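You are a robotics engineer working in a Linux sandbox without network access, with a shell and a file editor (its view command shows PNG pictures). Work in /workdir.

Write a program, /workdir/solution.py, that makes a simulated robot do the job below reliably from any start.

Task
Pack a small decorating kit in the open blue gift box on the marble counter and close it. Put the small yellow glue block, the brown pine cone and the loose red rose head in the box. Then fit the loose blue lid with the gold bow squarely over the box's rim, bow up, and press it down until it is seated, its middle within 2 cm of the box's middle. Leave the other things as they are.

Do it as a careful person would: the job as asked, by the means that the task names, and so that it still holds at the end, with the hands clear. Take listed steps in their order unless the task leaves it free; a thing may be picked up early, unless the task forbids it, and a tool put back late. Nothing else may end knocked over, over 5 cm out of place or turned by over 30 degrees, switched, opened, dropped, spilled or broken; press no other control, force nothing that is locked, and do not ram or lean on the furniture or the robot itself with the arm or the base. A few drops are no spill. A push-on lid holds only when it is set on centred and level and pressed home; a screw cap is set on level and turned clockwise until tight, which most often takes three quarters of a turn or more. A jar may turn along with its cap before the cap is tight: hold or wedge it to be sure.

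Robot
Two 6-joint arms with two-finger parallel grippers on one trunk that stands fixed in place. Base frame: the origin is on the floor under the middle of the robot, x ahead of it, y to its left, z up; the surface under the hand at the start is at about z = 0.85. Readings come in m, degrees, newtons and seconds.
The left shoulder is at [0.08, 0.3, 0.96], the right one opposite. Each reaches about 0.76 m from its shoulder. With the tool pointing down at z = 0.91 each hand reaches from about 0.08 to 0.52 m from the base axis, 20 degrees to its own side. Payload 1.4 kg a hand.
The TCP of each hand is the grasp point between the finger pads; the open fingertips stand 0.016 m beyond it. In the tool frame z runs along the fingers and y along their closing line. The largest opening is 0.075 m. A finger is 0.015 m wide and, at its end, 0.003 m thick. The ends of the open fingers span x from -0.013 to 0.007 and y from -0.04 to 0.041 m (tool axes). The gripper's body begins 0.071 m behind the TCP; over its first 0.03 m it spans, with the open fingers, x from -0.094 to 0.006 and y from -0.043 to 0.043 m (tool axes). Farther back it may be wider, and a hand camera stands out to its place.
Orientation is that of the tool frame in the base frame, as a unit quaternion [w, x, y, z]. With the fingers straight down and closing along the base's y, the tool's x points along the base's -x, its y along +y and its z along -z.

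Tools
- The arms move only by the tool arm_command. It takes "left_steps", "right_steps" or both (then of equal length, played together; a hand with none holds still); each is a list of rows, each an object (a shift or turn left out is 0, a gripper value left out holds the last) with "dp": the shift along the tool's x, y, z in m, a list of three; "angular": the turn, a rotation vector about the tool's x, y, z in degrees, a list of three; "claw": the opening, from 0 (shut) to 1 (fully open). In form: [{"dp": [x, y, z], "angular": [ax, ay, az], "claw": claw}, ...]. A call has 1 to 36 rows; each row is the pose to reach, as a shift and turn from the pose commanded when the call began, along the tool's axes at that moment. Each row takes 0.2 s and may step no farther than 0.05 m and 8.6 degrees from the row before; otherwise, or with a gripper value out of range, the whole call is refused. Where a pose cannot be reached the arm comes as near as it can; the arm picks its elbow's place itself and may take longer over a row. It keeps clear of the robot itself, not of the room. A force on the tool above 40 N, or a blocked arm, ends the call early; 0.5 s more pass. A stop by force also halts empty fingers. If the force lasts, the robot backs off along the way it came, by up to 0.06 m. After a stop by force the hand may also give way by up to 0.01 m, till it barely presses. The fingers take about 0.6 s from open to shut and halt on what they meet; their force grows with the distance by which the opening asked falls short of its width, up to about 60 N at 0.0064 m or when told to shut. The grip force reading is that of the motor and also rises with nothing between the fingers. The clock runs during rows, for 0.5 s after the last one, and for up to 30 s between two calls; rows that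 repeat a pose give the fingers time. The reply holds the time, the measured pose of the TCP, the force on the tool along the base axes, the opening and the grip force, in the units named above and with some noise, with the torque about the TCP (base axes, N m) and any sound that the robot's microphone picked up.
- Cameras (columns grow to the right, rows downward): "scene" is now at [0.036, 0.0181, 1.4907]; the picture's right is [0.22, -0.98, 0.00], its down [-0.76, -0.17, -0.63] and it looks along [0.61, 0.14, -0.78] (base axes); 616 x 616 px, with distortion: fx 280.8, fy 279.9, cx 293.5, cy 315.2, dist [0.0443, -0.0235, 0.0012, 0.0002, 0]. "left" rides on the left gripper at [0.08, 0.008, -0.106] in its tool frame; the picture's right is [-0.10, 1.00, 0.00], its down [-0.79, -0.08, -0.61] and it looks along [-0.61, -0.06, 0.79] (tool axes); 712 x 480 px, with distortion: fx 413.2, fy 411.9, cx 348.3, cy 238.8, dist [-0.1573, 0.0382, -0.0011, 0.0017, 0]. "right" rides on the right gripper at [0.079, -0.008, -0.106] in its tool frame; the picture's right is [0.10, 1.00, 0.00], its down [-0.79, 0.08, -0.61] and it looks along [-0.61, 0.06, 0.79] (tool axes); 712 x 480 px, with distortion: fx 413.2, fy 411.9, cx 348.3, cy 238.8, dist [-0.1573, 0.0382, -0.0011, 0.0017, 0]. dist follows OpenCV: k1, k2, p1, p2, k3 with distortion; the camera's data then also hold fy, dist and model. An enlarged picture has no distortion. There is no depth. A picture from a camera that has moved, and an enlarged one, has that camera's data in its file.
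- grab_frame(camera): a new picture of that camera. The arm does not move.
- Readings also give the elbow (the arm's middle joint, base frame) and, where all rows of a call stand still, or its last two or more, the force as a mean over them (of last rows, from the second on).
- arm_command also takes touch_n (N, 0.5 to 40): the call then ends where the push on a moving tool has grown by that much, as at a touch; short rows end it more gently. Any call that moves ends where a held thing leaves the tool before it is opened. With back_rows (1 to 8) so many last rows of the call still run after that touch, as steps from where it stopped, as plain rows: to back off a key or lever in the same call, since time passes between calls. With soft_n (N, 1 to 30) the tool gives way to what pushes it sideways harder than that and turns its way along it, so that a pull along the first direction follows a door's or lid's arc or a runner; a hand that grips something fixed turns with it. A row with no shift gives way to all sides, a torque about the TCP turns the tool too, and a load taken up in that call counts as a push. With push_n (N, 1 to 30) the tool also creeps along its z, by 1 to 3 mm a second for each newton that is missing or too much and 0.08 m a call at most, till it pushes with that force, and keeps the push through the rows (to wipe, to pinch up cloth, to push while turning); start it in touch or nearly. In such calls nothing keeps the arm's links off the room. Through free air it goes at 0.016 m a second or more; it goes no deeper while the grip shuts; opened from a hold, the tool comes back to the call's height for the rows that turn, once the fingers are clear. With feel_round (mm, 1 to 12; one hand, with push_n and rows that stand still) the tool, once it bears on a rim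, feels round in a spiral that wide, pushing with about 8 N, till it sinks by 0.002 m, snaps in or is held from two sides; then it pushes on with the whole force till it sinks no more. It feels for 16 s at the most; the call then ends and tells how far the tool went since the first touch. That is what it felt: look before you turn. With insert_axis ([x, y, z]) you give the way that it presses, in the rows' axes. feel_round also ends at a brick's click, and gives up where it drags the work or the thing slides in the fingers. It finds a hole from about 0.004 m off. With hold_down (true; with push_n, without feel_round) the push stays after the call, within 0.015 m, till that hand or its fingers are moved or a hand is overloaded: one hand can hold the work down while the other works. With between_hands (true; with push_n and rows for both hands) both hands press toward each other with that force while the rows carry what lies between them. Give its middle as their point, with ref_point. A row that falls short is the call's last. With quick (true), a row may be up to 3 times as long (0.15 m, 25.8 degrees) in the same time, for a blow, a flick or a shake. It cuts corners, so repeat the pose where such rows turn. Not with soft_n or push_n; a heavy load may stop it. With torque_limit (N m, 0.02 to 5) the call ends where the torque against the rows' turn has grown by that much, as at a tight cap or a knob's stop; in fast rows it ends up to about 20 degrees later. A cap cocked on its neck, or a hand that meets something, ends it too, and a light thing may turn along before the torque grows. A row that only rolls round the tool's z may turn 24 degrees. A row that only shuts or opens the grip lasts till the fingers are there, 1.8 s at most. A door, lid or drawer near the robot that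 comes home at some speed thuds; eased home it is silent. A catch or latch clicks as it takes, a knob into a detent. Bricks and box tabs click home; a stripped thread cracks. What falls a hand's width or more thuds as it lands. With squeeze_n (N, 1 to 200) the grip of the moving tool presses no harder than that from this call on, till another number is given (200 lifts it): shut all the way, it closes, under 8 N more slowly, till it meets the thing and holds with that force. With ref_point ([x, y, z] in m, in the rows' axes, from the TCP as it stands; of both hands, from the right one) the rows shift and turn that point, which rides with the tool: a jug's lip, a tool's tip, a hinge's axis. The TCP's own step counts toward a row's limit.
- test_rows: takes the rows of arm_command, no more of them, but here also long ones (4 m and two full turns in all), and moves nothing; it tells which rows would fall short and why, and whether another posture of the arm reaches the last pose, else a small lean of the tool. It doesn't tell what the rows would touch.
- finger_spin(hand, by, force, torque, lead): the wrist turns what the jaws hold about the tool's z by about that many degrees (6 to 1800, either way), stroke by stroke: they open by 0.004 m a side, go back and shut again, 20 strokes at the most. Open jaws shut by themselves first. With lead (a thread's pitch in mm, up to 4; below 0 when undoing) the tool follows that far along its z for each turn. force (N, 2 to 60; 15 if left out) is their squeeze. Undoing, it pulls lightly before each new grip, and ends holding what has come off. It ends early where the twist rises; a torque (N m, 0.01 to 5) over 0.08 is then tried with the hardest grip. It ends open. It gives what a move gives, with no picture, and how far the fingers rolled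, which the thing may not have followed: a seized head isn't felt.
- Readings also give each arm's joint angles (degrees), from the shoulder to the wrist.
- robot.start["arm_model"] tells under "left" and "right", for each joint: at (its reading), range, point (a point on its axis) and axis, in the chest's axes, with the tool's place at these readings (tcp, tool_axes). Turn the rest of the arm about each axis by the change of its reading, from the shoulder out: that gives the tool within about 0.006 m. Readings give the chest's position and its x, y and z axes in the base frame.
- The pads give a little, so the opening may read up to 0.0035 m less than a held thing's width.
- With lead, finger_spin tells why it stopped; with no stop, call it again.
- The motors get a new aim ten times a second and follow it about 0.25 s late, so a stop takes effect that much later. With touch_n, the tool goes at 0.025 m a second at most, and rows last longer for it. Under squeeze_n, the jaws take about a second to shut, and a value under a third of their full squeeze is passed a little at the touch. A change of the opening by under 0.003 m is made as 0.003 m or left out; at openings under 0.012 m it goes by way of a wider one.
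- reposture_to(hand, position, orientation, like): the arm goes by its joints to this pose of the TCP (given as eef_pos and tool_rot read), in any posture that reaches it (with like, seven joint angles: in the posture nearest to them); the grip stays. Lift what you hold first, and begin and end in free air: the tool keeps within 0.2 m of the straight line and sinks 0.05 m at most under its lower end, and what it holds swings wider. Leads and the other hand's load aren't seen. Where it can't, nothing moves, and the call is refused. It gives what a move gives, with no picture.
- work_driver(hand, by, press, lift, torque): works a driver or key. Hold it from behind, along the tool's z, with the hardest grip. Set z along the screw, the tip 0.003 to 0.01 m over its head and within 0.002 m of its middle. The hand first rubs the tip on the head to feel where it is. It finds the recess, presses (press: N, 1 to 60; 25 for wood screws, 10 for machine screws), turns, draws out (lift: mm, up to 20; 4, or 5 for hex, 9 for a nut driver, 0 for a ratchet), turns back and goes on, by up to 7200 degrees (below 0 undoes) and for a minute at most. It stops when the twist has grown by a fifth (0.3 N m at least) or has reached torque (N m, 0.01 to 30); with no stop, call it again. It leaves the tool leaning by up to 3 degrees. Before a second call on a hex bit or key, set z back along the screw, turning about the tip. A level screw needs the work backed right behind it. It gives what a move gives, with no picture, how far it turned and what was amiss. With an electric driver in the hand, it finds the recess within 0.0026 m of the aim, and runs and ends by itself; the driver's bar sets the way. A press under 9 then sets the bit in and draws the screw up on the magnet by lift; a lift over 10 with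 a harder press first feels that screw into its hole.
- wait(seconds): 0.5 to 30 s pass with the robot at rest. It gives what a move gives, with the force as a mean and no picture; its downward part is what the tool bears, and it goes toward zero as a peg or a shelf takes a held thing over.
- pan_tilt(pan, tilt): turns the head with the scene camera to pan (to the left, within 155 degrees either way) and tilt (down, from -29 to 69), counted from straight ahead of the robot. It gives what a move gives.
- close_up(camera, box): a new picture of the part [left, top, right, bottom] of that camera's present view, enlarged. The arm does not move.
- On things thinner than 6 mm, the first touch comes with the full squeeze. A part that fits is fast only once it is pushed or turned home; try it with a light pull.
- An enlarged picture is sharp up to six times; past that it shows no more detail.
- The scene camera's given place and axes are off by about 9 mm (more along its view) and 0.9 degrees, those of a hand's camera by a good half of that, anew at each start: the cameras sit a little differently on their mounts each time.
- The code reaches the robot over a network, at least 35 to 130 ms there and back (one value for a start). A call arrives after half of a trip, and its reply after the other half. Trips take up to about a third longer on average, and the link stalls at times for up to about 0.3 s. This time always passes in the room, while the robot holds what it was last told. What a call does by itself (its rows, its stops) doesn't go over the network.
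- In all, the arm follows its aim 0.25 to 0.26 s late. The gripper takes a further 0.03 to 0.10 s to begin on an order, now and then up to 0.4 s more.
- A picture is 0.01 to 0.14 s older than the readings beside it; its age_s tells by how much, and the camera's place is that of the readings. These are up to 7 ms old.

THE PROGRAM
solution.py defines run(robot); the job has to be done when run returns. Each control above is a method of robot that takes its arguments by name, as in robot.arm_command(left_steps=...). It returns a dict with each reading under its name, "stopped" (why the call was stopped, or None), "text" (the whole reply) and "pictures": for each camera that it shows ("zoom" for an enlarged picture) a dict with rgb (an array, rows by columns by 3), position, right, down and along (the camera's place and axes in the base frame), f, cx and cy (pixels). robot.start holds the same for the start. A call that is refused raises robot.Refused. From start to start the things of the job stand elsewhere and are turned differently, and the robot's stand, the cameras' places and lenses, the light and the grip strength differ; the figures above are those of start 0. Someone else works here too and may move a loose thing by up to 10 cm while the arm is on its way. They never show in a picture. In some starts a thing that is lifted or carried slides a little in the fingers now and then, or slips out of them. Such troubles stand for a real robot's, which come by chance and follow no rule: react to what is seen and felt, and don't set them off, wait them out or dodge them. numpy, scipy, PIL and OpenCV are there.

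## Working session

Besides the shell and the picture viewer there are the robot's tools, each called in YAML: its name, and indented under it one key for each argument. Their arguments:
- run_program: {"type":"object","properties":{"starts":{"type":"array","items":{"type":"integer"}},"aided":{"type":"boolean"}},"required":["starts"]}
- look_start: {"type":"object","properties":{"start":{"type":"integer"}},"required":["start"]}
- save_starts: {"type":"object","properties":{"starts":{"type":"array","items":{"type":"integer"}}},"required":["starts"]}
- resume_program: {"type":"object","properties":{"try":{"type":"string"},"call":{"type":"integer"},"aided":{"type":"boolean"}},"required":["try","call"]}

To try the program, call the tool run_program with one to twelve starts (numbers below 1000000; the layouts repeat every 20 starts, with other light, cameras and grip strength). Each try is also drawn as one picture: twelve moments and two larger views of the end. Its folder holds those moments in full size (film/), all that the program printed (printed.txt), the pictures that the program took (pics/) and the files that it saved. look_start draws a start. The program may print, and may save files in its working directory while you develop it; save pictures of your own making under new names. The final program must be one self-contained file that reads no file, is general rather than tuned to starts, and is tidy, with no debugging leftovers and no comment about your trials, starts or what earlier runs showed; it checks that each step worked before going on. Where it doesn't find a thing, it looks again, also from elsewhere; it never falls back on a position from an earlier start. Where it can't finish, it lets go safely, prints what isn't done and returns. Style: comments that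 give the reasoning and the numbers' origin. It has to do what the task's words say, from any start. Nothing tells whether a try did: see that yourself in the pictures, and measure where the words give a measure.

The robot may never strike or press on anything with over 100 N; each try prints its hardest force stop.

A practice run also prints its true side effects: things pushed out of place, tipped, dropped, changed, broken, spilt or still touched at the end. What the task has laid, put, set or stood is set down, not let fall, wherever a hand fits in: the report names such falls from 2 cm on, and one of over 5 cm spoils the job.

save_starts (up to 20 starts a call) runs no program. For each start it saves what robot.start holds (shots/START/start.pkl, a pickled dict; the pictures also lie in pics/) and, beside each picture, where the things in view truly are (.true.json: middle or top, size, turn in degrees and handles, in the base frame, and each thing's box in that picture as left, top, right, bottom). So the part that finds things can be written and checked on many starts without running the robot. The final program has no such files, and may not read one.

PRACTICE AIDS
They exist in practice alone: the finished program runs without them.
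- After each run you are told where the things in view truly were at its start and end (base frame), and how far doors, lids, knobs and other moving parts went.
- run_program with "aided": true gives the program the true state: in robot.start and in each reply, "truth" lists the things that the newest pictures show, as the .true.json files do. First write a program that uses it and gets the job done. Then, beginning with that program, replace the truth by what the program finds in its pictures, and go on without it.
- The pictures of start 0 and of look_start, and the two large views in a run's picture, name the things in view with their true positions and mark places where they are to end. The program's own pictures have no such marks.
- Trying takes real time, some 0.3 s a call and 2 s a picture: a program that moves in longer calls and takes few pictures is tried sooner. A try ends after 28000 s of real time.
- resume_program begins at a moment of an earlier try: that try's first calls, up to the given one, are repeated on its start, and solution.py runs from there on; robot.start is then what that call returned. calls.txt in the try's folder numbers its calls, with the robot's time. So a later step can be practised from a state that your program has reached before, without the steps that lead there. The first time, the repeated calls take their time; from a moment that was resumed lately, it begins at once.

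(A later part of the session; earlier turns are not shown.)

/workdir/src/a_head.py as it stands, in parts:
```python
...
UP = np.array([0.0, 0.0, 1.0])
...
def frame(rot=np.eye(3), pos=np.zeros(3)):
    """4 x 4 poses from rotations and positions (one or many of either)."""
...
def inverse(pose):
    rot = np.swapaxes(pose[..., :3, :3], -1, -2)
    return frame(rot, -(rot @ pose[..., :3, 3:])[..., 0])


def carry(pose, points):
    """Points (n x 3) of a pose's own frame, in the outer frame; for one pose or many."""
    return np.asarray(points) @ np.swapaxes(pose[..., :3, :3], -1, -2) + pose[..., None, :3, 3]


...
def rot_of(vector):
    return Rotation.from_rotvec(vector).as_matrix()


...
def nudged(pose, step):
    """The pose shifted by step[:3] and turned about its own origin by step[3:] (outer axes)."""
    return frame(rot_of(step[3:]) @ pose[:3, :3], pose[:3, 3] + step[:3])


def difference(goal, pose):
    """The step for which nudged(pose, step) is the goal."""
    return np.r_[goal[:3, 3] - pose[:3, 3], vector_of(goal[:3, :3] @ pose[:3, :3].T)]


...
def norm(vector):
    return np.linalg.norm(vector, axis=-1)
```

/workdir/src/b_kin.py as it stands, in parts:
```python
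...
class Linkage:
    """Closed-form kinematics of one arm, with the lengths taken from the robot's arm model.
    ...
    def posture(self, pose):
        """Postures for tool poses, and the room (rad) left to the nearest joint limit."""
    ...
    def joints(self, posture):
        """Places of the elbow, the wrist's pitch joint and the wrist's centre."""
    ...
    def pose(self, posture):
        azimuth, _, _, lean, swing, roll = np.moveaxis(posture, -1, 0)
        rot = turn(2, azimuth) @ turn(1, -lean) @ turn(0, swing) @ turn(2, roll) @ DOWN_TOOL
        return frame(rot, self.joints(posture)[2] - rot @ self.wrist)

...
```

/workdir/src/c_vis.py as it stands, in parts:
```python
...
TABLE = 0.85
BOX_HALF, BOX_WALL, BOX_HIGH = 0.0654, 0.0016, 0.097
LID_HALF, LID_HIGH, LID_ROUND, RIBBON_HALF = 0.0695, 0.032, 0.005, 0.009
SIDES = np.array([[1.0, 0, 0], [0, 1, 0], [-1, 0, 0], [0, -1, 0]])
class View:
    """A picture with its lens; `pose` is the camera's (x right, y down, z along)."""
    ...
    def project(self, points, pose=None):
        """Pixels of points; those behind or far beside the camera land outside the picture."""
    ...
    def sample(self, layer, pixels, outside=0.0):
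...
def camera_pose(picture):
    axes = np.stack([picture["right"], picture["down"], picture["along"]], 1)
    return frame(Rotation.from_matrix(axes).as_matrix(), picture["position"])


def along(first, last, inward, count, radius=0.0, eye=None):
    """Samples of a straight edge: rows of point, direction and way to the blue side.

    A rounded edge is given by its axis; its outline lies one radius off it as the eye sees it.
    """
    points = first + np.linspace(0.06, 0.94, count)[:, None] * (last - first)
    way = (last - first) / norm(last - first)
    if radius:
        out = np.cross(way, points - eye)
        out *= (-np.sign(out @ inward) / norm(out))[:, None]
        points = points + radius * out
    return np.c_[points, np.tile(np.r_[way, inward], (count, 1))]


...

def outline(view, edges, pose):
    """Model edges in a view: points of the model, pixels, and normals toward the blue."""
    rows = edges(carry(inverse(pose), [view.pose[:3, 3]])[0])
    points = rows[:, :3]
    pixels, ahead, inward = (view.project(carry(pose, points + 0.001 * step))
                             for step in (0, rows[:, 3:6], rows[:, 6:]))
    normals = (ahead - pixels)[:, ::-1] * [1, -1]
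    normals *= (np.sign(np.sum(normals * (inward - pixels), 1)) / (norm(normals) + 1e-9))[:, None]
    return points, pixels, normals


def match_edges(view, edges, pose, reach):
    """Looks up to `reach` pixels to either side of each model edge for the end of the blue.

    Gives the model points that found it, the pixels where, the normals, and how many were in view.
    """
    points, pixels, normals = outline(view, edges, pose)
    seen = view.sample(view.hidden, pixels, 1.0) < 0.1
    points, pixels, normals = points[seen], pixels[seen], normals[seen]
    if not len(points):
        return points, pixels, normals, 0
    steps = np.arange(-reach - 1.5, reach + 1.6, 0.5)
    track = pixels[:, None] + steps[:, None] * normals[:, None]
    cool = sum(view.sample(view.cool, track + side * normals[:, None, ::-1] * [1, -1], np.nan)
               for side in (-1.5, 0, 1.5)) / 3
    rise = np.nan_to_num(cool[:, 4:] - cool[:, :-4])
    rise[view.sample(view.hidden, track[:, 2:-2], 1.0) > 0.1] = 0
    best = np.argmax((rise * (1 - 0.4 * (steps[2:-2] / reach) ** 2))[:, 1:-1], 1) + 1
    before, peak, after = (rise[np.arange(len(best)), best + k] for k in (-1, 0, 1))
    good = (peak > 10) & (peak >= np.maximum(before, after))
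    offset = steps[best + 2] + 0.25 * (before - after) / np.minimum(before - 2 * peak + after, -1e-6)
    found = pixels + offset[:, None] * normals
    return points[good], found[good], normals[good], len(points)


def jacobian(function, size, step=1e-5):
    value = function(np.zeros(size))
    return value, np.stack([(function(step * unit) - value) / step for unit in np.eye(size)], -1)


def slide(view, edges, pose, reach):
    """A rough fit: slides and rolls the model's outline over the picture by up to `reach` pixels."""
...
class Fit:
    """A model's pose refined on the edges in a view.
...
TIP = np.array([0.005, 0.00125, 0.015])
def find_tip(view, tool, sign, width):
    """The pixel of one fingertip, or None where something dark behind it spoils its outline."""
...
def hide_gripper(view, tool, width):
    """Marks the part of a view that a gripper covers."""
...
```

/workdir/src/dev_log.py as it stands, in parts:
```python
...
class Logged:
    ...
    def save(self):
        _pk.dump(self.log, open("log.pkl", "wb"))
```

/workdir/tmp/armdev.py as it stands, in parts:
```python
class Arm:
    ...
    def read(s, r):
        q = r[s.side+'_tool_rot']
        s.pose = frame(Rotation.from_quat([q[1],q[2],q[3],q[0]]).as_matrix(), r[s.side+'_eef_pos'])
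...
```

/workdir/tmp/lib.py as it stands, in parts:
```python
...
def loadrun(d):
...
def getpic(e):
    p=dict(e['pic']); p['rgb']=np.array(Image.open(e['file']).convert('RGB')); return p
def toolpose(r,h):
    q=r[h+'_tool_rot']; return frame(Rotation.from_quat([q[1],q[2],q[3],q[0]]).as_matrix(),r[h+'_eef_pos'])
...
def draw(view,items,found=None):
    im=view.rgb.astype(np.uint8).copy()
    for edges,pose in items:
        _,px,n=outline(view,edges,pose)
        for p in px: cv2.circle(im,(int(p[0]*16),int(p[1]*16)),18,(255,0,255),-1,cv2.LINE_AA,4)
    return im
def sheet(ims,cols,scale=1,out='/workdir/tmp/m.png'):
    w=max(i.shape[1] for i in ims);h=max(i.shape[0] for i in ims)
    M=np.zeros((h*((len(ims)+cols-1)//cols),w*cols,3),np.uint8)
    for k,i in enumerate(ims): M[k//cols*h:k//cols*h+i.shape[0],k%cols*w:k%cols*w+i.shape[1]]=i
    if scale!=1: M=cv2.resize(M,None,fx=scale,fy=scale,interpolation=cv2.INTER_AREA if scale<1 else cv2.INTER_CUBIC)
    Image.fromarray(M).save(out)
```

View /workdir/tmp/m.png

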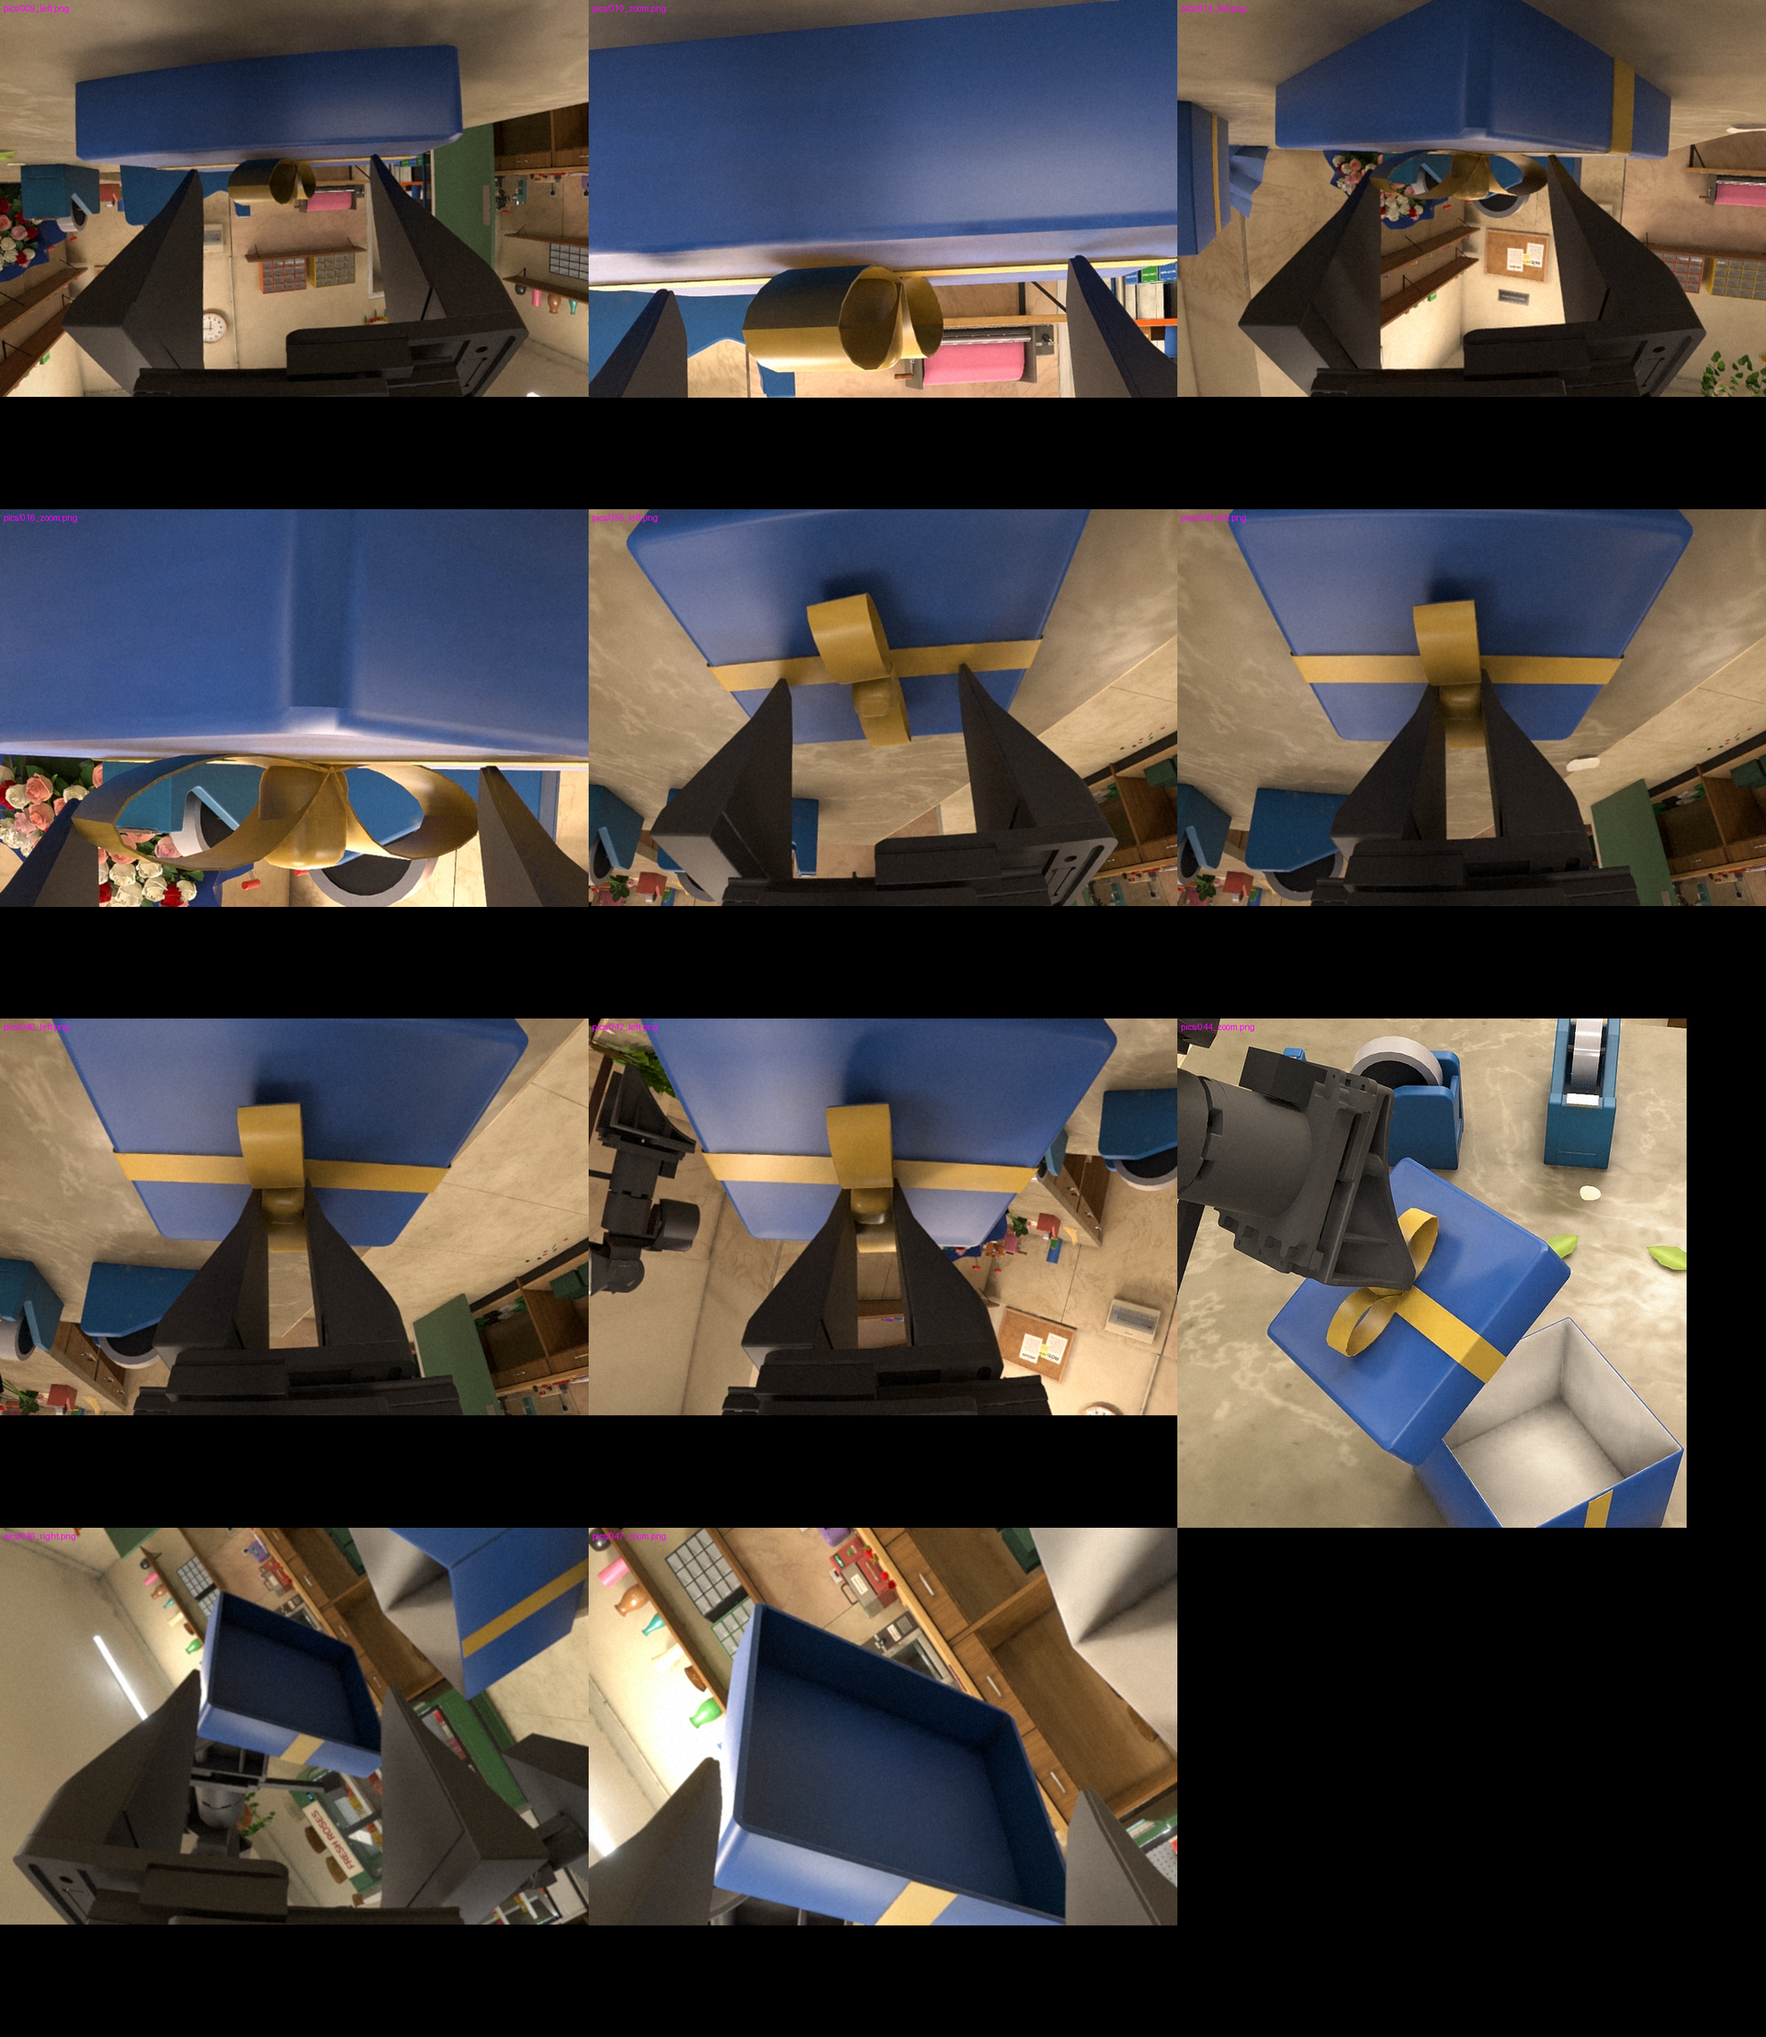

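```bash
cd /workdir/runs/004_start0; cat calls.txt | tr '\n' ';'; python3 -c "
from PIL import Image
import glob
fs=sorted(glob.glob('film/*.png'))
M=Image.new('RGB',(400*4,300*3))
from PIL import ImageDraw
for k,f in enumerate(fs):
    im=Image.open(f).convert('RGB').crop((170,220,490,460)).resize((400,300)); ImageDraw.Draw(im).text((3,3),f,fill=(255,0,255)); M.paste(im,(k%4*400,k//4*300))
M.save('/workdir/tmp/m.png')"
```

```text
1 1.6 s arm_command;2 1.6 s grab_frame;3 3.3 s arm_command;4 3.3 s grab_frame;5 4.5 s pan_tilt;6 6.8 s arm_command;7 7.8 s arm_command;8 7.8 s grab_frame;9 7.9 s close_up;10 9.1 s arm_command;11 10.8 s arm_command;12 11.8 s arm_command;13 11.9 s grab_frame;14 12.0 s close_up;15 13.1 s arm_command;16 15.5 s arm_command;17 15.6 s grab_frame;18 16.9 s arm_command;19 17.8 s arm_command;20 18.8 s arm_command;21 19.8 s arm_command;22 19.8 s grab_frame;23 20.9 s arm_command;24 21.8 s arm_command;25 22.8 s arm_command;26 22.8 s grab_frame;27 23.7 s arm_command;28 24.7 s arm_command;29 25.6 s arm_command;30 26.6 s arm_command;31 26.6 s grab_frame;32 28.3 s arm_command;33 28.3 s grab_frame;34 29.7 s arm_command;35 29.8 s grab_frame;36 32.4 s arm_command;37 32.5 s grab_frame;38 32.6 s grab_frame;39 32.7 s close_up;40 37.1 s arm_command;41 37.1 s grab_frame;42 37.2 s close_up;
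```

View /workdir/tmp/m.png

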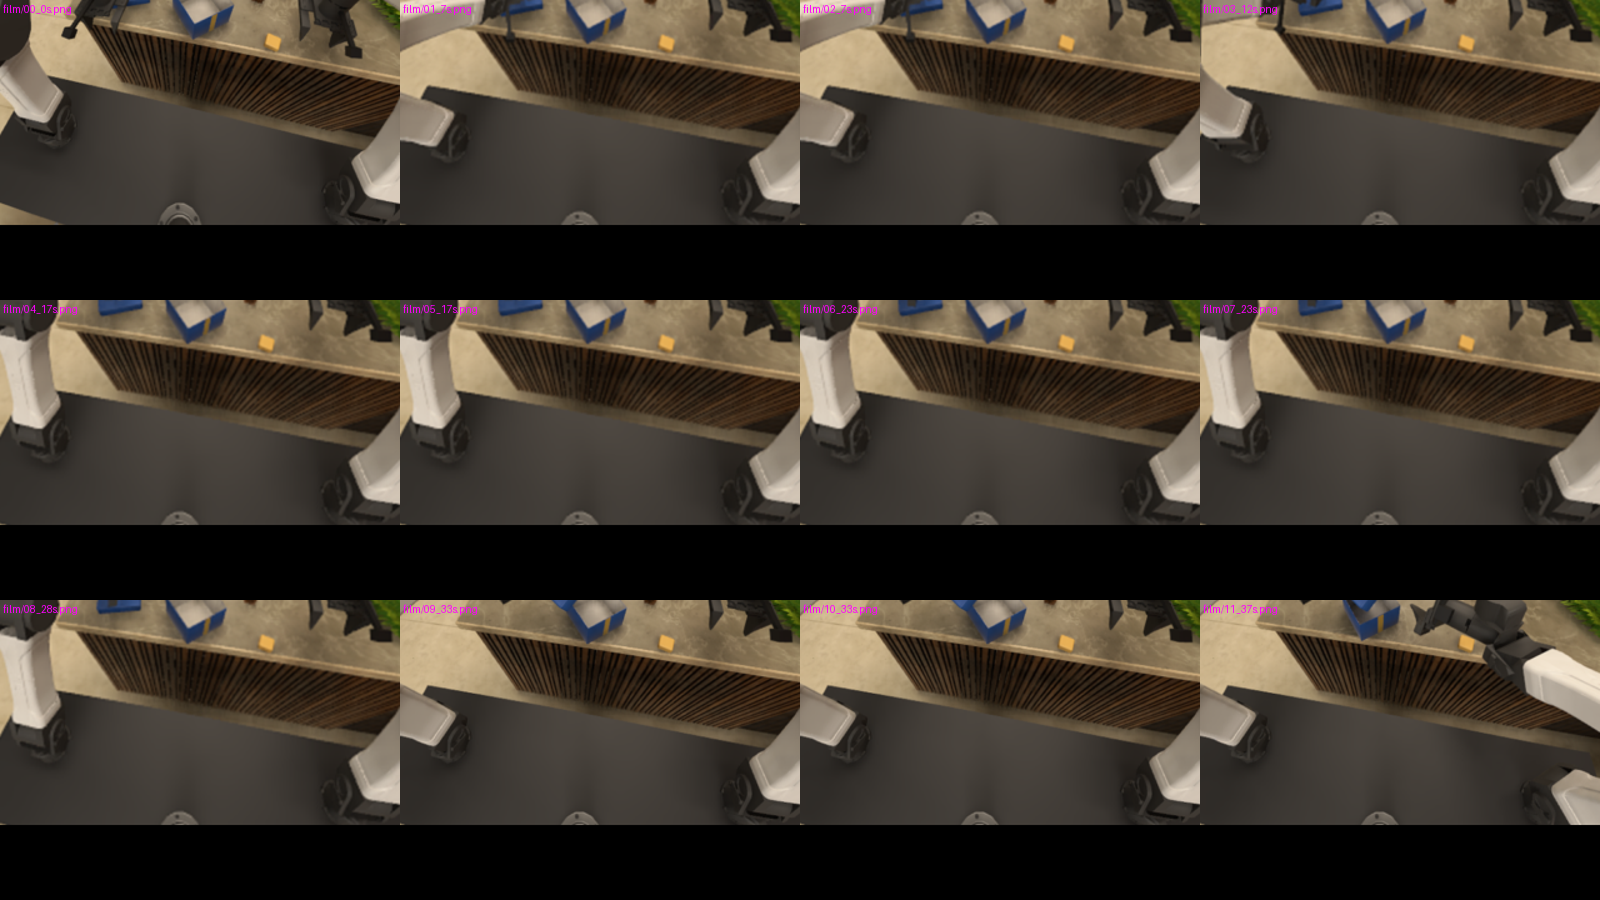

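```bash
cd /workdir; cat > tmp/t9.py <<'EOF'
exec(open('/workdir/tmp/lib.py').read())
log,pics=loadrun('/workdir/runs/004_start0'); L=Linkage(log[0][2],'right')
a=L.posture(toolpose(log[36][2],'right'))[0]; b=L.posture(toolpose(log[40][2],'right'))[0]
P=L.pose(a+np.linspace(0,1,9)[:,None]*(b-a))
for T in P: print(np.round(carry(T,[[0,.04,.016],[0,-.04,.016],[.095,0,-.095]])*1000).astype(int).tolist())
print([ (n,[t['centre'] for t in r['truth'] if t['name']=='gift box']) for n,k,r in log[36:]])
EOF
python3 tmp/t9.py
```

```text
[[378, -261, 975], [378, -341, 974], [284, -302, 1086]]
[[398, -232, 961], [415, -310, 958], [297, -298, 1053]]
[[415, -201, 953], [448, -274, 952], [315, -291, 1022]]
[[427, -167, 950], [474, -232, 954], [337, -279, 998]]
[[434, -133, 953], [492, -187, 966], [361, -263, 981]]
[[434, -98, 961], [497, -140, 986], [384, -241, 974]]
[[426, -65, 975], [489, -96, 1014], [402, -214, 976]]
[[410, -34, 994], [467, -56, 1046], [413, -186, 989]]
[[385, -9, 1017], [430, -25, 1081], [413, -158, 1010]]
[('arm_command', [[0.434, 0.029, 0.898]]), ('grab_frame', [[0.434, 0.029, 0.898]]), ('grab_frame', [[0.434, 0.029, 0.898]]), ('close_up', [[0.434, 0.029, 0.898]]), ('arm_command', [[0.431, 0.104, 0.899]]), ('grab_frame', [[0.431, 0.104, 0.899]]), ('close_up', [[0.431, 0.104, 0.899]])]
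```

```bash
cd /workdir
python3 - <<'EOF'
s=open('src/c_vis.py').read()
a=s.index('def along('); b=s.index('def outline(')
s=s[:a]+'''def along(first, last, inward, count):
    """Samples of a straight edge: rows of point, direction and way to the blue side."""
    points = first + np.linspace(0.05, 0.95, count)[:, None] * (last - first)
    return np.c_[points, np.tile(np.r_[(last - first) / norm(last - first), inward], (count, 1))]


def box_edges(eye):
    """The edges of the open box where its blue ends, seen from an eye in the box's frame.

    A far wall shows only its thin blue rim; it is marked by having no blue side.
    """
    facing = SIDES @ eye > BOX_HALF
    rows, top = [], BOX_HIGH * UP
    for k, out in enumerate(SIDES):
        side = SIDES[(k + 1) % 4]
        if facing[k]:
            half = BOX_HALF - BOX_WALL
            rows.append(along(half * (out - side) + top, half * (out + side) + top, out - UP, 30))
            rows.append(along(BOX_HALF * (out - side), BOX_HALF * (out + side), UP, 16))
        else:
            half = BOX_HALF - BOX_RIM
            rows.append(along(half * (out - side) + top, half * (out + side) + top, 0 * out, 30))
        if facing[k] != facing[(k + 1) % 4]:
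            corner = (BOX_HALF - BOX_CORNER) * (out + side)
            rows.append(along(corner, corner + top, -(out + side), 18))
    return np.concatenate(rows)


def lid_edges(eye):
    """The same for the lid. Its ribbon runs along its x; its top and corners are bevelled."""
    facing = SIDES @ eye > LID_HALF
    rows, core = [], LID_HALF - LID_BEVEL
    for k, out in enumerate(SIDES):
        side = SIDES[(k + 1) % 4]
        if facing[k]:
            middle, inward = LID_HALF * out, UP
        elif (eye - core * out - LID_HIGH * UP) @ (out + UP) > 0:
            middle, inward = LID_HALF * out + (LID_HIGH - LID_BEVEL) * UP, UP - out
        else:
            middle, inward = core * out + LID_HIGH * UP, -out
        edge = along(middle - core * side, middle + core * side, inward, 30)
        rows.append(edge[abs(edge[:, 1]) > RIBBON_HALF + 0.003])
        if facing[k] != facing[(k + 1) % 4]:
            near, far = (out, side) if facing[k] else (side, out)
            if (eye - LID_HALF * near - core * far) @ (near + far) > 0:
                near, far = far, near
            corner = LID_HALF * near + (LID_HALF - LID_CORNER) * far
            rows.append(along(corner, corner + (LID_HIGH - LID_BEVEL) * UP, -(out + side), 6))
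    if eye[2] > 2 * LID_HIGH:
        for end in SIDES[::2]:
            for out in SIDES[1::2]:
                start = RIBBON_HALF * out + RIBBON_TOP * UP
                rows.append(along(start + 0.02 * end, start + core * end, out, 8))
    return np.concatenate(rows)


BOX_RIM, BOX_CORNER = 0.0006, 0.0003
LID_BEVEL, LID_CORNER = 0.003, 0.003
RIBBON_TOP = 0.031


def outline(view, edges, pose):
    """Model edges in a view: points of the model, pixels, normals toward the blue, thin marks."""
    rows = edges(carry(inverse(pose), [view.pose[:3, 3]])[0])
    points = rows[:, :3]
    pixels, ahead, inward = (view.project(carry(pose, points + 0.001 * step))
                             for step in (0, rows[:, 3:6], rows[:, 6:]))
    normals = (ahead - pixels)[:, ::-1] * [1, -1]
    normals /= norm(normals)[:, None] + 1e-9
    normals[np.sum(normals * (inward - pixels), 1) < 0] *= -1
    return points, pixels, normals, ~rows[:, 6:].any(1)


def match_edges(view, edges, pose, reach):
    """Looks up to `reach` pixels to either side of each model edge for the end of the blue.

    Gives the model points that found it, the pixels where, the normals, and how many were in view.
    """
    model = outline(view, edges, pose)
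    seen = view.sample(view.hidden, model[1], 1.0) < 0.1
    points, pixels, normals, thin = (part[seen] for part in model)
    if not len(points):
        return points, pixels, normals, 0
    steps = np.arange(-reach - 4.5, reach + 4.6, 0.5)
    track = pixels[:, None] + steps[:, None] * normals[:, None]
    cool = sum(view.sample(view.cool, track + side * normals[:, None, ::-1] * [1, -1], np.nan)
               for side in (-1.5, 0, 1.5)) / 3
    ridge = cool[:, 8:-8] - (cool[:, :-16] + cool[:, 16:]) / 2
    answer = np.nan_to_num(np.where(thin[:, None], ridge, cool[:, 10:-6] - cool[:, 6:-10]))
    answer[view.sample(view.hidden, track[:, 8:-8], 1.0) > 0.1] = 0
    steps = steps[8:-8]
    best = np.argmax((answer * (1 - 0.4 * (steps / reach) ** 2))[:, 1:-1], 1) + 1
    before, peak, after = (answer[np.arange(len(best)), best + k] for k in (-1, 0, 1))
    good = (peak > 8) & (peak >= np.maximum(before, after))
    offset = steps[best] + 0.25 * (before - after) / np.minimum(before - 2 * peak + after, -1e-6)
    found = pixels + offset[:, None] * normals
    return points[good], found[good], normals[good], len(points)


'''+s[s.index('def jacobian('):]
s=s.replace("points, pixels, normals = outline(view, edges, pose)\n    free","points, pixels, normals, thin = outline(view, edges, pose)\n    points, pixels, normals = points[~thin], pixels[~thin], normals[~thin]\n    free")
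s=s.replace("LID_HALF, LID_HIGH, LID_ROUND, RIBBON_HALF = 0.0695, 0.032, 0.005, 0.009","LID_HALF, LID_HIGH, RIBBON_HALF = 0.0695, 0.031, 0.009")
open('src/c_vis.py','w').write(s)
s=open('tmp/lib.py').read().replace("_,px,n=outline(view,edges,pose)","px=outline(view,edges,pose)[1]")
s+='''
def handviews(run):
    """calibrated hand views of a run: list of (entry, view, tool)"""
    log,pics=loadrun(run); st=log[0][2]; out=[]
    for h in ('left','right'):
        eye=inverse(toolpose(st,h))@camera_pose(st['pictures'][h]); tips={-1:[],1:[]}; V=[]
        for e in pics:
            if e['cam']!=h: continue
            v=View(getpic(e)); tool=v.told@inverse(eye); V.append((e,v,tool))
            if e['kind']=='grab_frame' and e['state'][h+'_width']>0.07:
                v0=v
                for sg in(-1,1):
                    t=find_tip(v,tool,sg,.075)
                    if t is not None: tips[sg].append(t)
        cal=eye
        if tips[1] and tips[-1]:
            px=np.array([np.median(tips[sg],0) for sg in (-1,1)]); P=np.array([[TIP[0],sg*(.0375+TIP[1]),TIP[2]] for sg in (-1,1)])
            cal=nudged(eye,least_squares(lambda x:np.r_[(v0.project(P,nudged(eye,x))-px).ravel()/0.5,x[:3]/.003,x[3:]/.005],np.zeros(6)).x)
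        for e,v,tool in V:
            v.pose=tool@cal; hide_gripper(v,tool,e['state'][h+'_width']); out.append((e,v,tool))
    return out
'''
open('tmp/lib.py','w').write(s)
EOF
cat > tmp/t5.py <<'EOF'
exec(open('/workdir/tmp/lib.py').read())
G=globals()
fits=pickle.load(open('/workdir/tmp/fits.pkl','rb'))
old={e['file']:(nm,T) for s,e,nm,T,T0,_,_ in fits}
D={'box lid':[],'gift box':[]}
for s in (0,10,17):
    for e,v,tool in handviews(f'/workdir/runs/003_start{s}'):
        if e['file'] in old: nm,T=old[e['file']]; D[nm].append([v,v.pose@inverse(v.told)@T])
for s,e,nm,T,T0,_,_ in fits:
    if e['cam']=='scene': D[nm]+= [[View(getpic(e)),T]]
lid=frame(rot_of(np.radians([-3.1,-2.5,113.1])),[.495,.292,.855])
for e,v,tool in handviews('/workdir/runs/004_start0'):
    if os.path.basename(e['file'])[:3] in('009','014','019','025','030','035'):
        f=Fit(v,lid_edges,slide(v,lid_edges,lid,40),20); print(f.share,f.count); D['box lid'].append([v,f.pose])
for nm,ed,names in (('box lid',lid_edges,['LID_HIGH','LID_BEVEL','LID_CORNER','RIBBON_HALF','RIBBON_TOP']),('gift box',box_edges,['BOX_WALL','BOX_HIGH','BOX_RIM','BOX_CORNER'])):
    V=D[nm]
    for it,reach in enumerate((8,8,6,6,5,4,3,3,2,2,2,2)):
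        k=len(names); H=np.zeros((k,k)); g=np.zeros(k); keep=[]; allr=[]
        for v,T in V:
            P=outline(v,ed,T)[0]; pts,f,n,tot=match_edges(v,ed,T,reach)
            idx=np.array([np.argmin(norm(P-p)) for p in pts])
            res=lambda T:((outline(v,ed,T)[1][idx]-f)*n).sum(1)
            r=res(T); J=[]
            def res2(T): return ((v.project(carry(T,pts))-f)*n).sum(1)
            for a in range(6): J.append((res2(nudged(T,np.eye(6)[a]*1e-6))-r)/1e-6)
            for a in names:
                G[a]+=1e-8; J.append((res(T)-r)/1e-8); G[a]-=1e-8
            J=np.array(J).T; w=1/(1+(r/(reach/4))**2); A=J.T@(J*w[:,None]); b=J.T@(w*r)
            Ai=np.linalg.inv(A[:6,:6]); H+=A[6:,6:]-A[6:,:6]@Ai@A[:6,6:]; g+=b[6:]-A[6:,:6]@Ai@b[:6]; keep.append((Ai,A,b)); allr.append((np.median(abs(r)),(abs(r)<1).sum()/tot))
        d=-np.linalg.solve(H+np.diag([1e5]*k),g)
        for a,x in zip(names,d): G[a]+=x
        for e,(Ai,A,b) in zip(V,keep): e[1]=nudged(e[1],-Ai@(b[:6]+A[:6,6:]@d))
    print(nm,{a:round(float(G[a])*1000,2) for a in names},np.mean(allr,0)); print(np.array(allr).T)
sheet([draw(v,[(lid_edges,T)]) for v,T in D['box lid'][-6:-3]+D['box lid'][-1:]],2,1)
EOF
python3 tmp/t5.py
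```

```text
0.4396551724137931 51
0.4782608695652174 55
0.6486486486486487 72
0.7525773195876289 73
0.7666666666666667 69
0.7555555555555555 68
box lid {'LID_HIGH': 29.51, 'LID_BEVEL': 1.54, 'LID_CORNER': 4.4, 'RIBBON_HALF': 9.16, 'RIBBON_TOP': 30.27} [0.07 0.88]
[[0.1  0.07 0.05 0.06 0.07 0.07 0.06 0.04 0.04 0.04 0.04 0.08 0.07 0.07 0.08 0.07 0.05 0.07 0.06 0.05 0.05 0.1  0.13 0.06 0.06 0.05 0.06]
 [0.92 0.96 0.95 0.97 0.95 0.81 0.95 0.99 0.96 0.92 0.9  0.89 0.89 0.91 0.88 0.85 0.95 0.91 0.88 0.91 0.94 0.5  0.52 0.92 0.88 0.85 0.81]]
gift box {'BOX_WALL': 1.35, 'BOX_HIGH': 96.62, 'BOX_RIM': 0.07, 'BOX_CORNER': 0.21} [0.09 0.77]
[[0.1  0.08 0.08 0.14 0.09 0.11 0.11 0.09 0.09 0.08 0.09 0.12 0.08 0.1  0.08 0.06 0.15 0.08 0.16 0.09 0.11 0.11 0.09 0.08 0.08 0.12 0.09 0.07 0.07 0.06 0.09 0.1  0.09 0.09 0.07 0.07 0.07 0.05 0.07]
 [0.77 0.87 0.85 0.8  0.83 0.83 0.65 0.73 0.69 0.75 0.81 0.79 0.84 0.56 0.82 0.74 0.68 0.62 0.73 0.84 0.74 0.69 0.66 0.83 0.89 0.82 0.76 0.89 0.76 0.71 0.84 0.84 0.69 0.65 0.7  0.74 0.92 0.95 0.81]]
```

View /workdir/tmp/m.png

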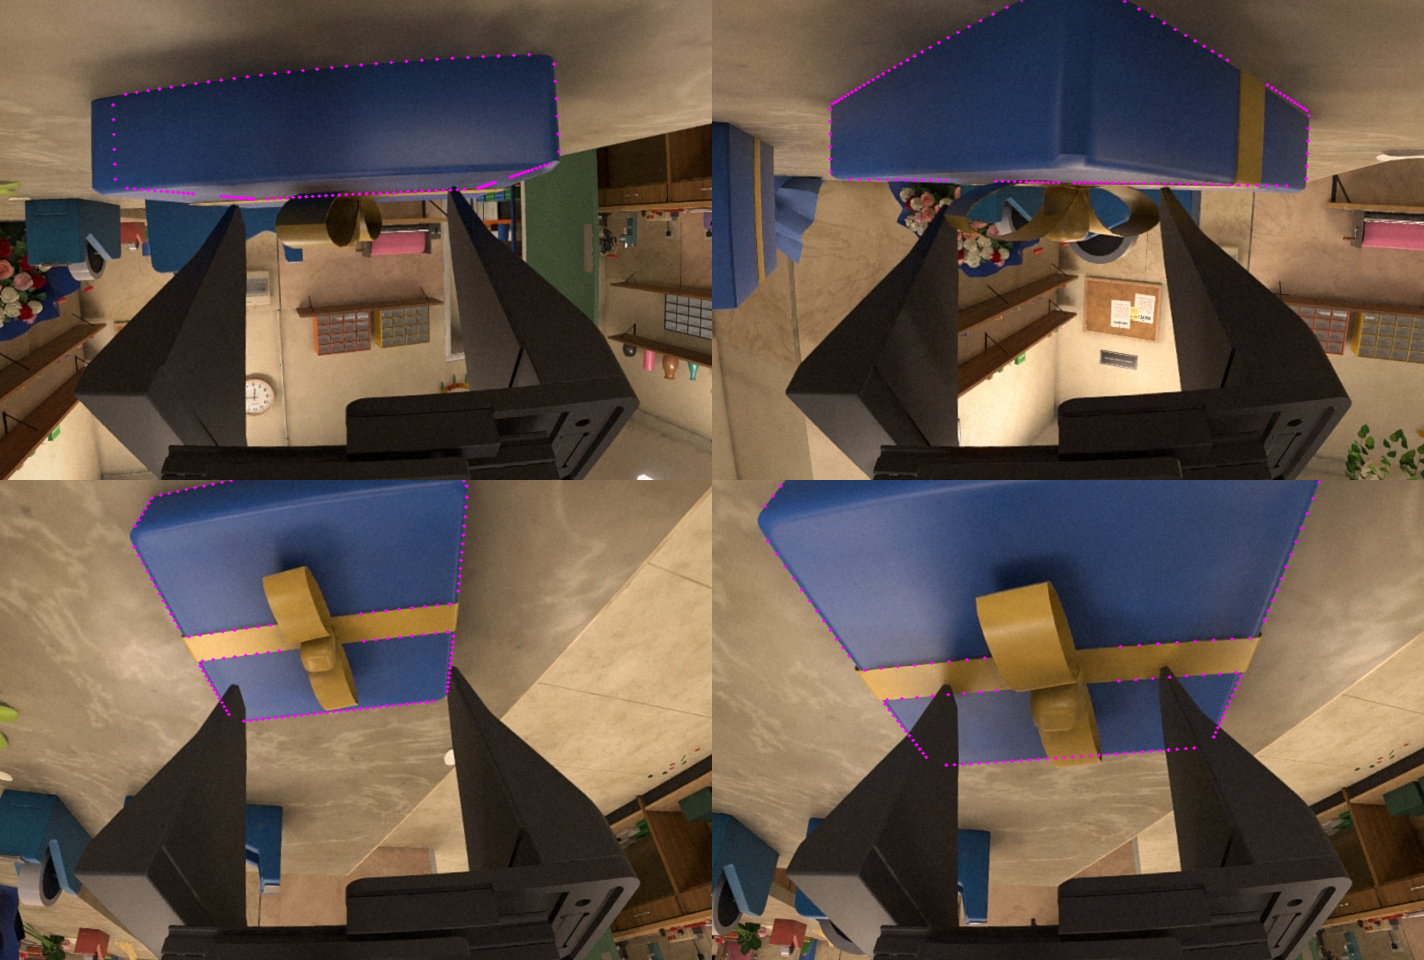

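```bash
cd /workdir; sed -i 's/= 0.0654, 0.0016, 0.097/= 0.0654, 0.00135, 0.0966/; s/= 0.0695, 0.031, 0.009/= 0.0695, 0.0296, 0.0091/; s/BOX_RIM, BOX_CORNER = 0.0006, 0.0003/BOX_RIM, BOX_CORNER = 0.0001, 0.0002/; s/LID_BEVEL, LID_CORNER = 0.003, 0.003/LID_BEVEL, LID_CORNER = 0.0016, 0.0044/; s/RIBBON_TOP = 0.031/RIBBON_TOP = 0.0303/' src/c_vis.py
cat > tmp/t10.py <<'EOF'
exec(open('/workdir/tmp/lib.py').read())
fits=pickle.load(open('/workdir/tmp/fits.pkl','rb'))
old={e['file']:(nm,T,T0) for s,e,nm,T,T0,_,_ in fits}
for s in (0,10,17):
    log,_=loadrun(f'/workdir/runs/003_start{s}'); st=log[0][2]
    HV=handviews(f'/workdir/runs/003_start{s}')
    for h in ('left','right'):
        L=Linkage(st,h); O=[]
        for e,v,tool in HV:
            if e['file'] in old and e['cam']==h:
                nm,T,T0=old[e['file']]; f=Fit(v,lid_edges if nm=='box lid' else box_edges,v.pose@inverse(v.told)@T,6,(.05,.1))
                O.append((L.posture(tool)[0],inverse(tool)@v.pose,inverse(v.pose)@f.pose,T0,nm=='box lid',f.weight))
        def true(q,x,mode):
            az,up,fo,le,sw,ro=q
            d=x[:6].copy()
            if mode>=1:
                e,p,w=L.joints(q); tip=L.pose(q)[:3,3]; r=lambda a:norm((a-L.base)[:2])
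                d[1]+=x[14]*(r(w)-0.3); d[2]+=x[15]*(r(w)-r(e)-0.25); d[3]+=x[16]*(np.sin(le)-0.4); d[4]+=x[17]*np.sin(sw)
            T=L.pose(q+np.array([d[0],d[1],d[1]+d[2],-(d[1]+d[2]+d[3]),d[4],d[5]]))
            if mode>=2: T=nudged(T,np.r_[x[18:21],0,0,0])
            return T
        for mode in (0,1,2):
            def res(x,raw=False):
                out=[]
                for q,eye,rel,T0,islid,W in O:
                    T=true(q,x,mode)@nudged(eye,x[6:12])@rel
                    d=difference(T,nudged(T0,[0,0,0,0,0,x[12+islid]])); out.append(d)
                out=np.array(out)
                if raw: return out
                return np.r_[(out/np.repeat([.001,.004],3)).ravel(),x[:6]/.05,x[6:9]/.002,x[9:12]/.007,x[12:14]/.005,x[14:18]/.1,x[18:21]/.01]
            x=least_squares(res,np.zeros(21)).x; r=res(x,True)
            print(s,h,mode,'rms mm',(r[:,:3].std(0)*1000).round(1),'deg',np.degrees(r[:,3:].std(0)).round(2),'dq',np.degrees(x[:6]).round(1),'eye',(x[6:9]*1000).round(1),np.degrees(x[9:12]).round(1),'sag',np.degrees(x[14:18]).round(1),(x[18:]*1000).round(1))
EOF
python3 tmp/t10.py
```

```text
0 left 0 rms mm [1.5 5.2 2.8] deg [0.36 0.21 0.13] dq [ 1.   2.5 -2.3  3.9 -1.  -2.8] eye [1.7 1.8 0.8] [-0.  -0.2 -0.1] sag [0. 0. 0. 0.] [0. 0. 0.]
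0 left 1 rms mm [1.2 4.9 1.5] deg [0.35 0.37 0.13] dq [ 1.   2.6 -2.9  4.6 -1.  -2.9] eye [1.5 2.  2.8] [-0.  -0.3 -0.1] sag [-6.5  5.6  1.8  0.5] [0. 0. 0.]
0 left 2 rms mm [0.6 0.6 0.6] deg [0.31 0.13 0.15] dq [ 0.2 -1.   0.6  4.5 -0.7 -1.9] eye [2.3 0.6 0.6] [ 0.  -0.3 -0. ] sag [ 2.9  2.4  1.7 -0.4] [19.4  0.2 -2.4]
0 right 0 rms mm [0.5 0.6 0.9] deg [0.11 0.11 0.17] dq [-0.5  0.6 -0.5  1.6 -0.3 -2.6] eye [ 2.4 -1.2 -2.8] [0.3 0.1 0.1] sag [0. 0. 0. 0.] [0. 0. 0.]
0 right 1 rms mm [0.4 0.6 0.7] deg [0.08 0.1  0.15] dq [-0.4  0.5 -1.   2.1 -0.3 -2.6] eye [ 2.4 -1.1 -0.6] [0.3 0.1 0.1] sag [ 0.5  3.9  0.7 -0.5] [0. 0. 0.]
0 right 2 rms mm [0.4 0.6 0.7] deg [0.07 0.1  0.15] dq [-0.9 -0.1  0.2  1.4 -0.3 -2.4] eye [ 2.5 -1.4 -0.8] [0.3 0.1 0.1] sag [ 1.8  3.4  0.4 -0.6] [-0.8  4.   2.6]
10 left 0 rms mm [0.8 1.  0.7] deg [0.07 0.08 0.13] dq [-0.2 -0.1  0.3  0.1  0.7 -0.6] eye [ 3.2  0.2 -3.1] [ 0.1 -0.3  0. ] sag [0. 0. 0. 0.] [0. 0. 0.]
10 left 1 rms mm [0.7 1.  0.6] deg [0.1  0.12 0.13] dq [-0.2 -0.5  0.4  0.2  0.7 -0.5] eye [ 2.8 -0.1 -2. ] [ 0.1 -0.2  0. ] sag [ 1.3  0.1  0.1 -0.3] [0. 0. 0.]
10 left 2 rms mm [0.6 1.  0.7] deg [0.09 0.09 0.13] dq [-0.4 -0.3  0.3  0.1  0.7 -0.4] eye [ 2.7 -0.2 -1.5] [ 0.1 -0.2  0. ] sag [ 1.   0.2  0.2 -0.1] [-0.3  2.1  0.7]
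10 right 0 rms mm [1.3 1.  1.7] deg [0.21 0.11 0.19] dq [ 0.5 -1.7  2.2 -2.4 -0.9 -0.1] eye [ 2.5  0.4 -4.8] [-0.2  0.  -0.1] sag [0. 0. 0. 0.] [0. 0. 0.]
10 right 1 rms mm [0.8 0.7 0.9] deg [0.24 0.15 0.2 ] dq [ 0.6 -2.5  2.5 -2.2 -0.9 -0.4] eye [ 1.9  0.7 -2.9] [-0.1 -0.  -0.1] sag [ 4.7 -8.3  0.4 -1. ] [0. 0. 0.]
10 right 2 rms mm [0.6 0.5 0.6] deg [0.18 0.1  0.2 ] dq [-0.4  0.2  0.5 -2.5 -0.9  0. ] eye [ 0.6  0.3 -1.2] [-0.2  0.  -0. ] sag [-0.8 -4.1 -0.1 -0.4] [-14.4   2.1   5.1]
17 left 0 rms mm [0.8 0.9 0.5] deg [0.17 0.09 0.15] dq [-0.4  0.2 -0.5  0.8  1.1 -0.5] eye [ 2.1  0.6 -1.6] [ 0.2 -0.1 -0. ] sag [0. 0. 0. 0.] [0. 0. 0.]
17 left 1 rms mm [0.7 0.8 0.4] deg [0.18 0.12 0.15] dq [-0.4  0.1 -0.6  1.   1.  -0.5] eye [ 2.1  0.6 -0.7] [ 0.2 -0.  -0. ] sag [ 0.4  0.2  0.9 -0.1] [0. 0. 0.]
17 left 2 rms mm [0.6 0.8 0.4] deg [0.17 0.13 0.15] dq [-0.4 -0.6  0.1  0.9  1.1 -0.5] eye [ 2.1  0.6 -0.8] [ 0.2 -0.  -0. ] sag [ 1.2 -1.5  0.9 -0.2] [ 2.3 -1.1 -1.4]
17 right 0 rms mm [0.5 1.3 0.8] deg [0.09 0.12 0.11] dq [ 0.2 -0.7  0.8 -0.4 -0.2  0.6] eye [ 3.1  1.6 -1.8] [ 0.3  0.  -0.1] sag [0. 0. 0. 0.] [0. 0. 0.]
17 right 1 rms mm [0.6 1.2 0.4] deg [0.1  0.11 0.11] dq [ 0.2 -1.4  0.7 -0.4 -0.2  0.6] eye [ 3.   1.6 -1.2] [ 0.3  0.1 -0.1] sag [ 4.3  1.7  0.4 -0. ] [0. 0. 0.]
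17 right 2 rms mm [0.5 1.2 0.5] deg [0.08 0.08 0.1 ] dq [ 0.7  0.4 -0.5 -0.7 -0.3  0.4] eye [ 2.7  1.7 -0.8] [ 0.3  0.1 -0.2] sag [2.3 2.9 0.2 0.2] [-3.8 -7.2  5.2]
```

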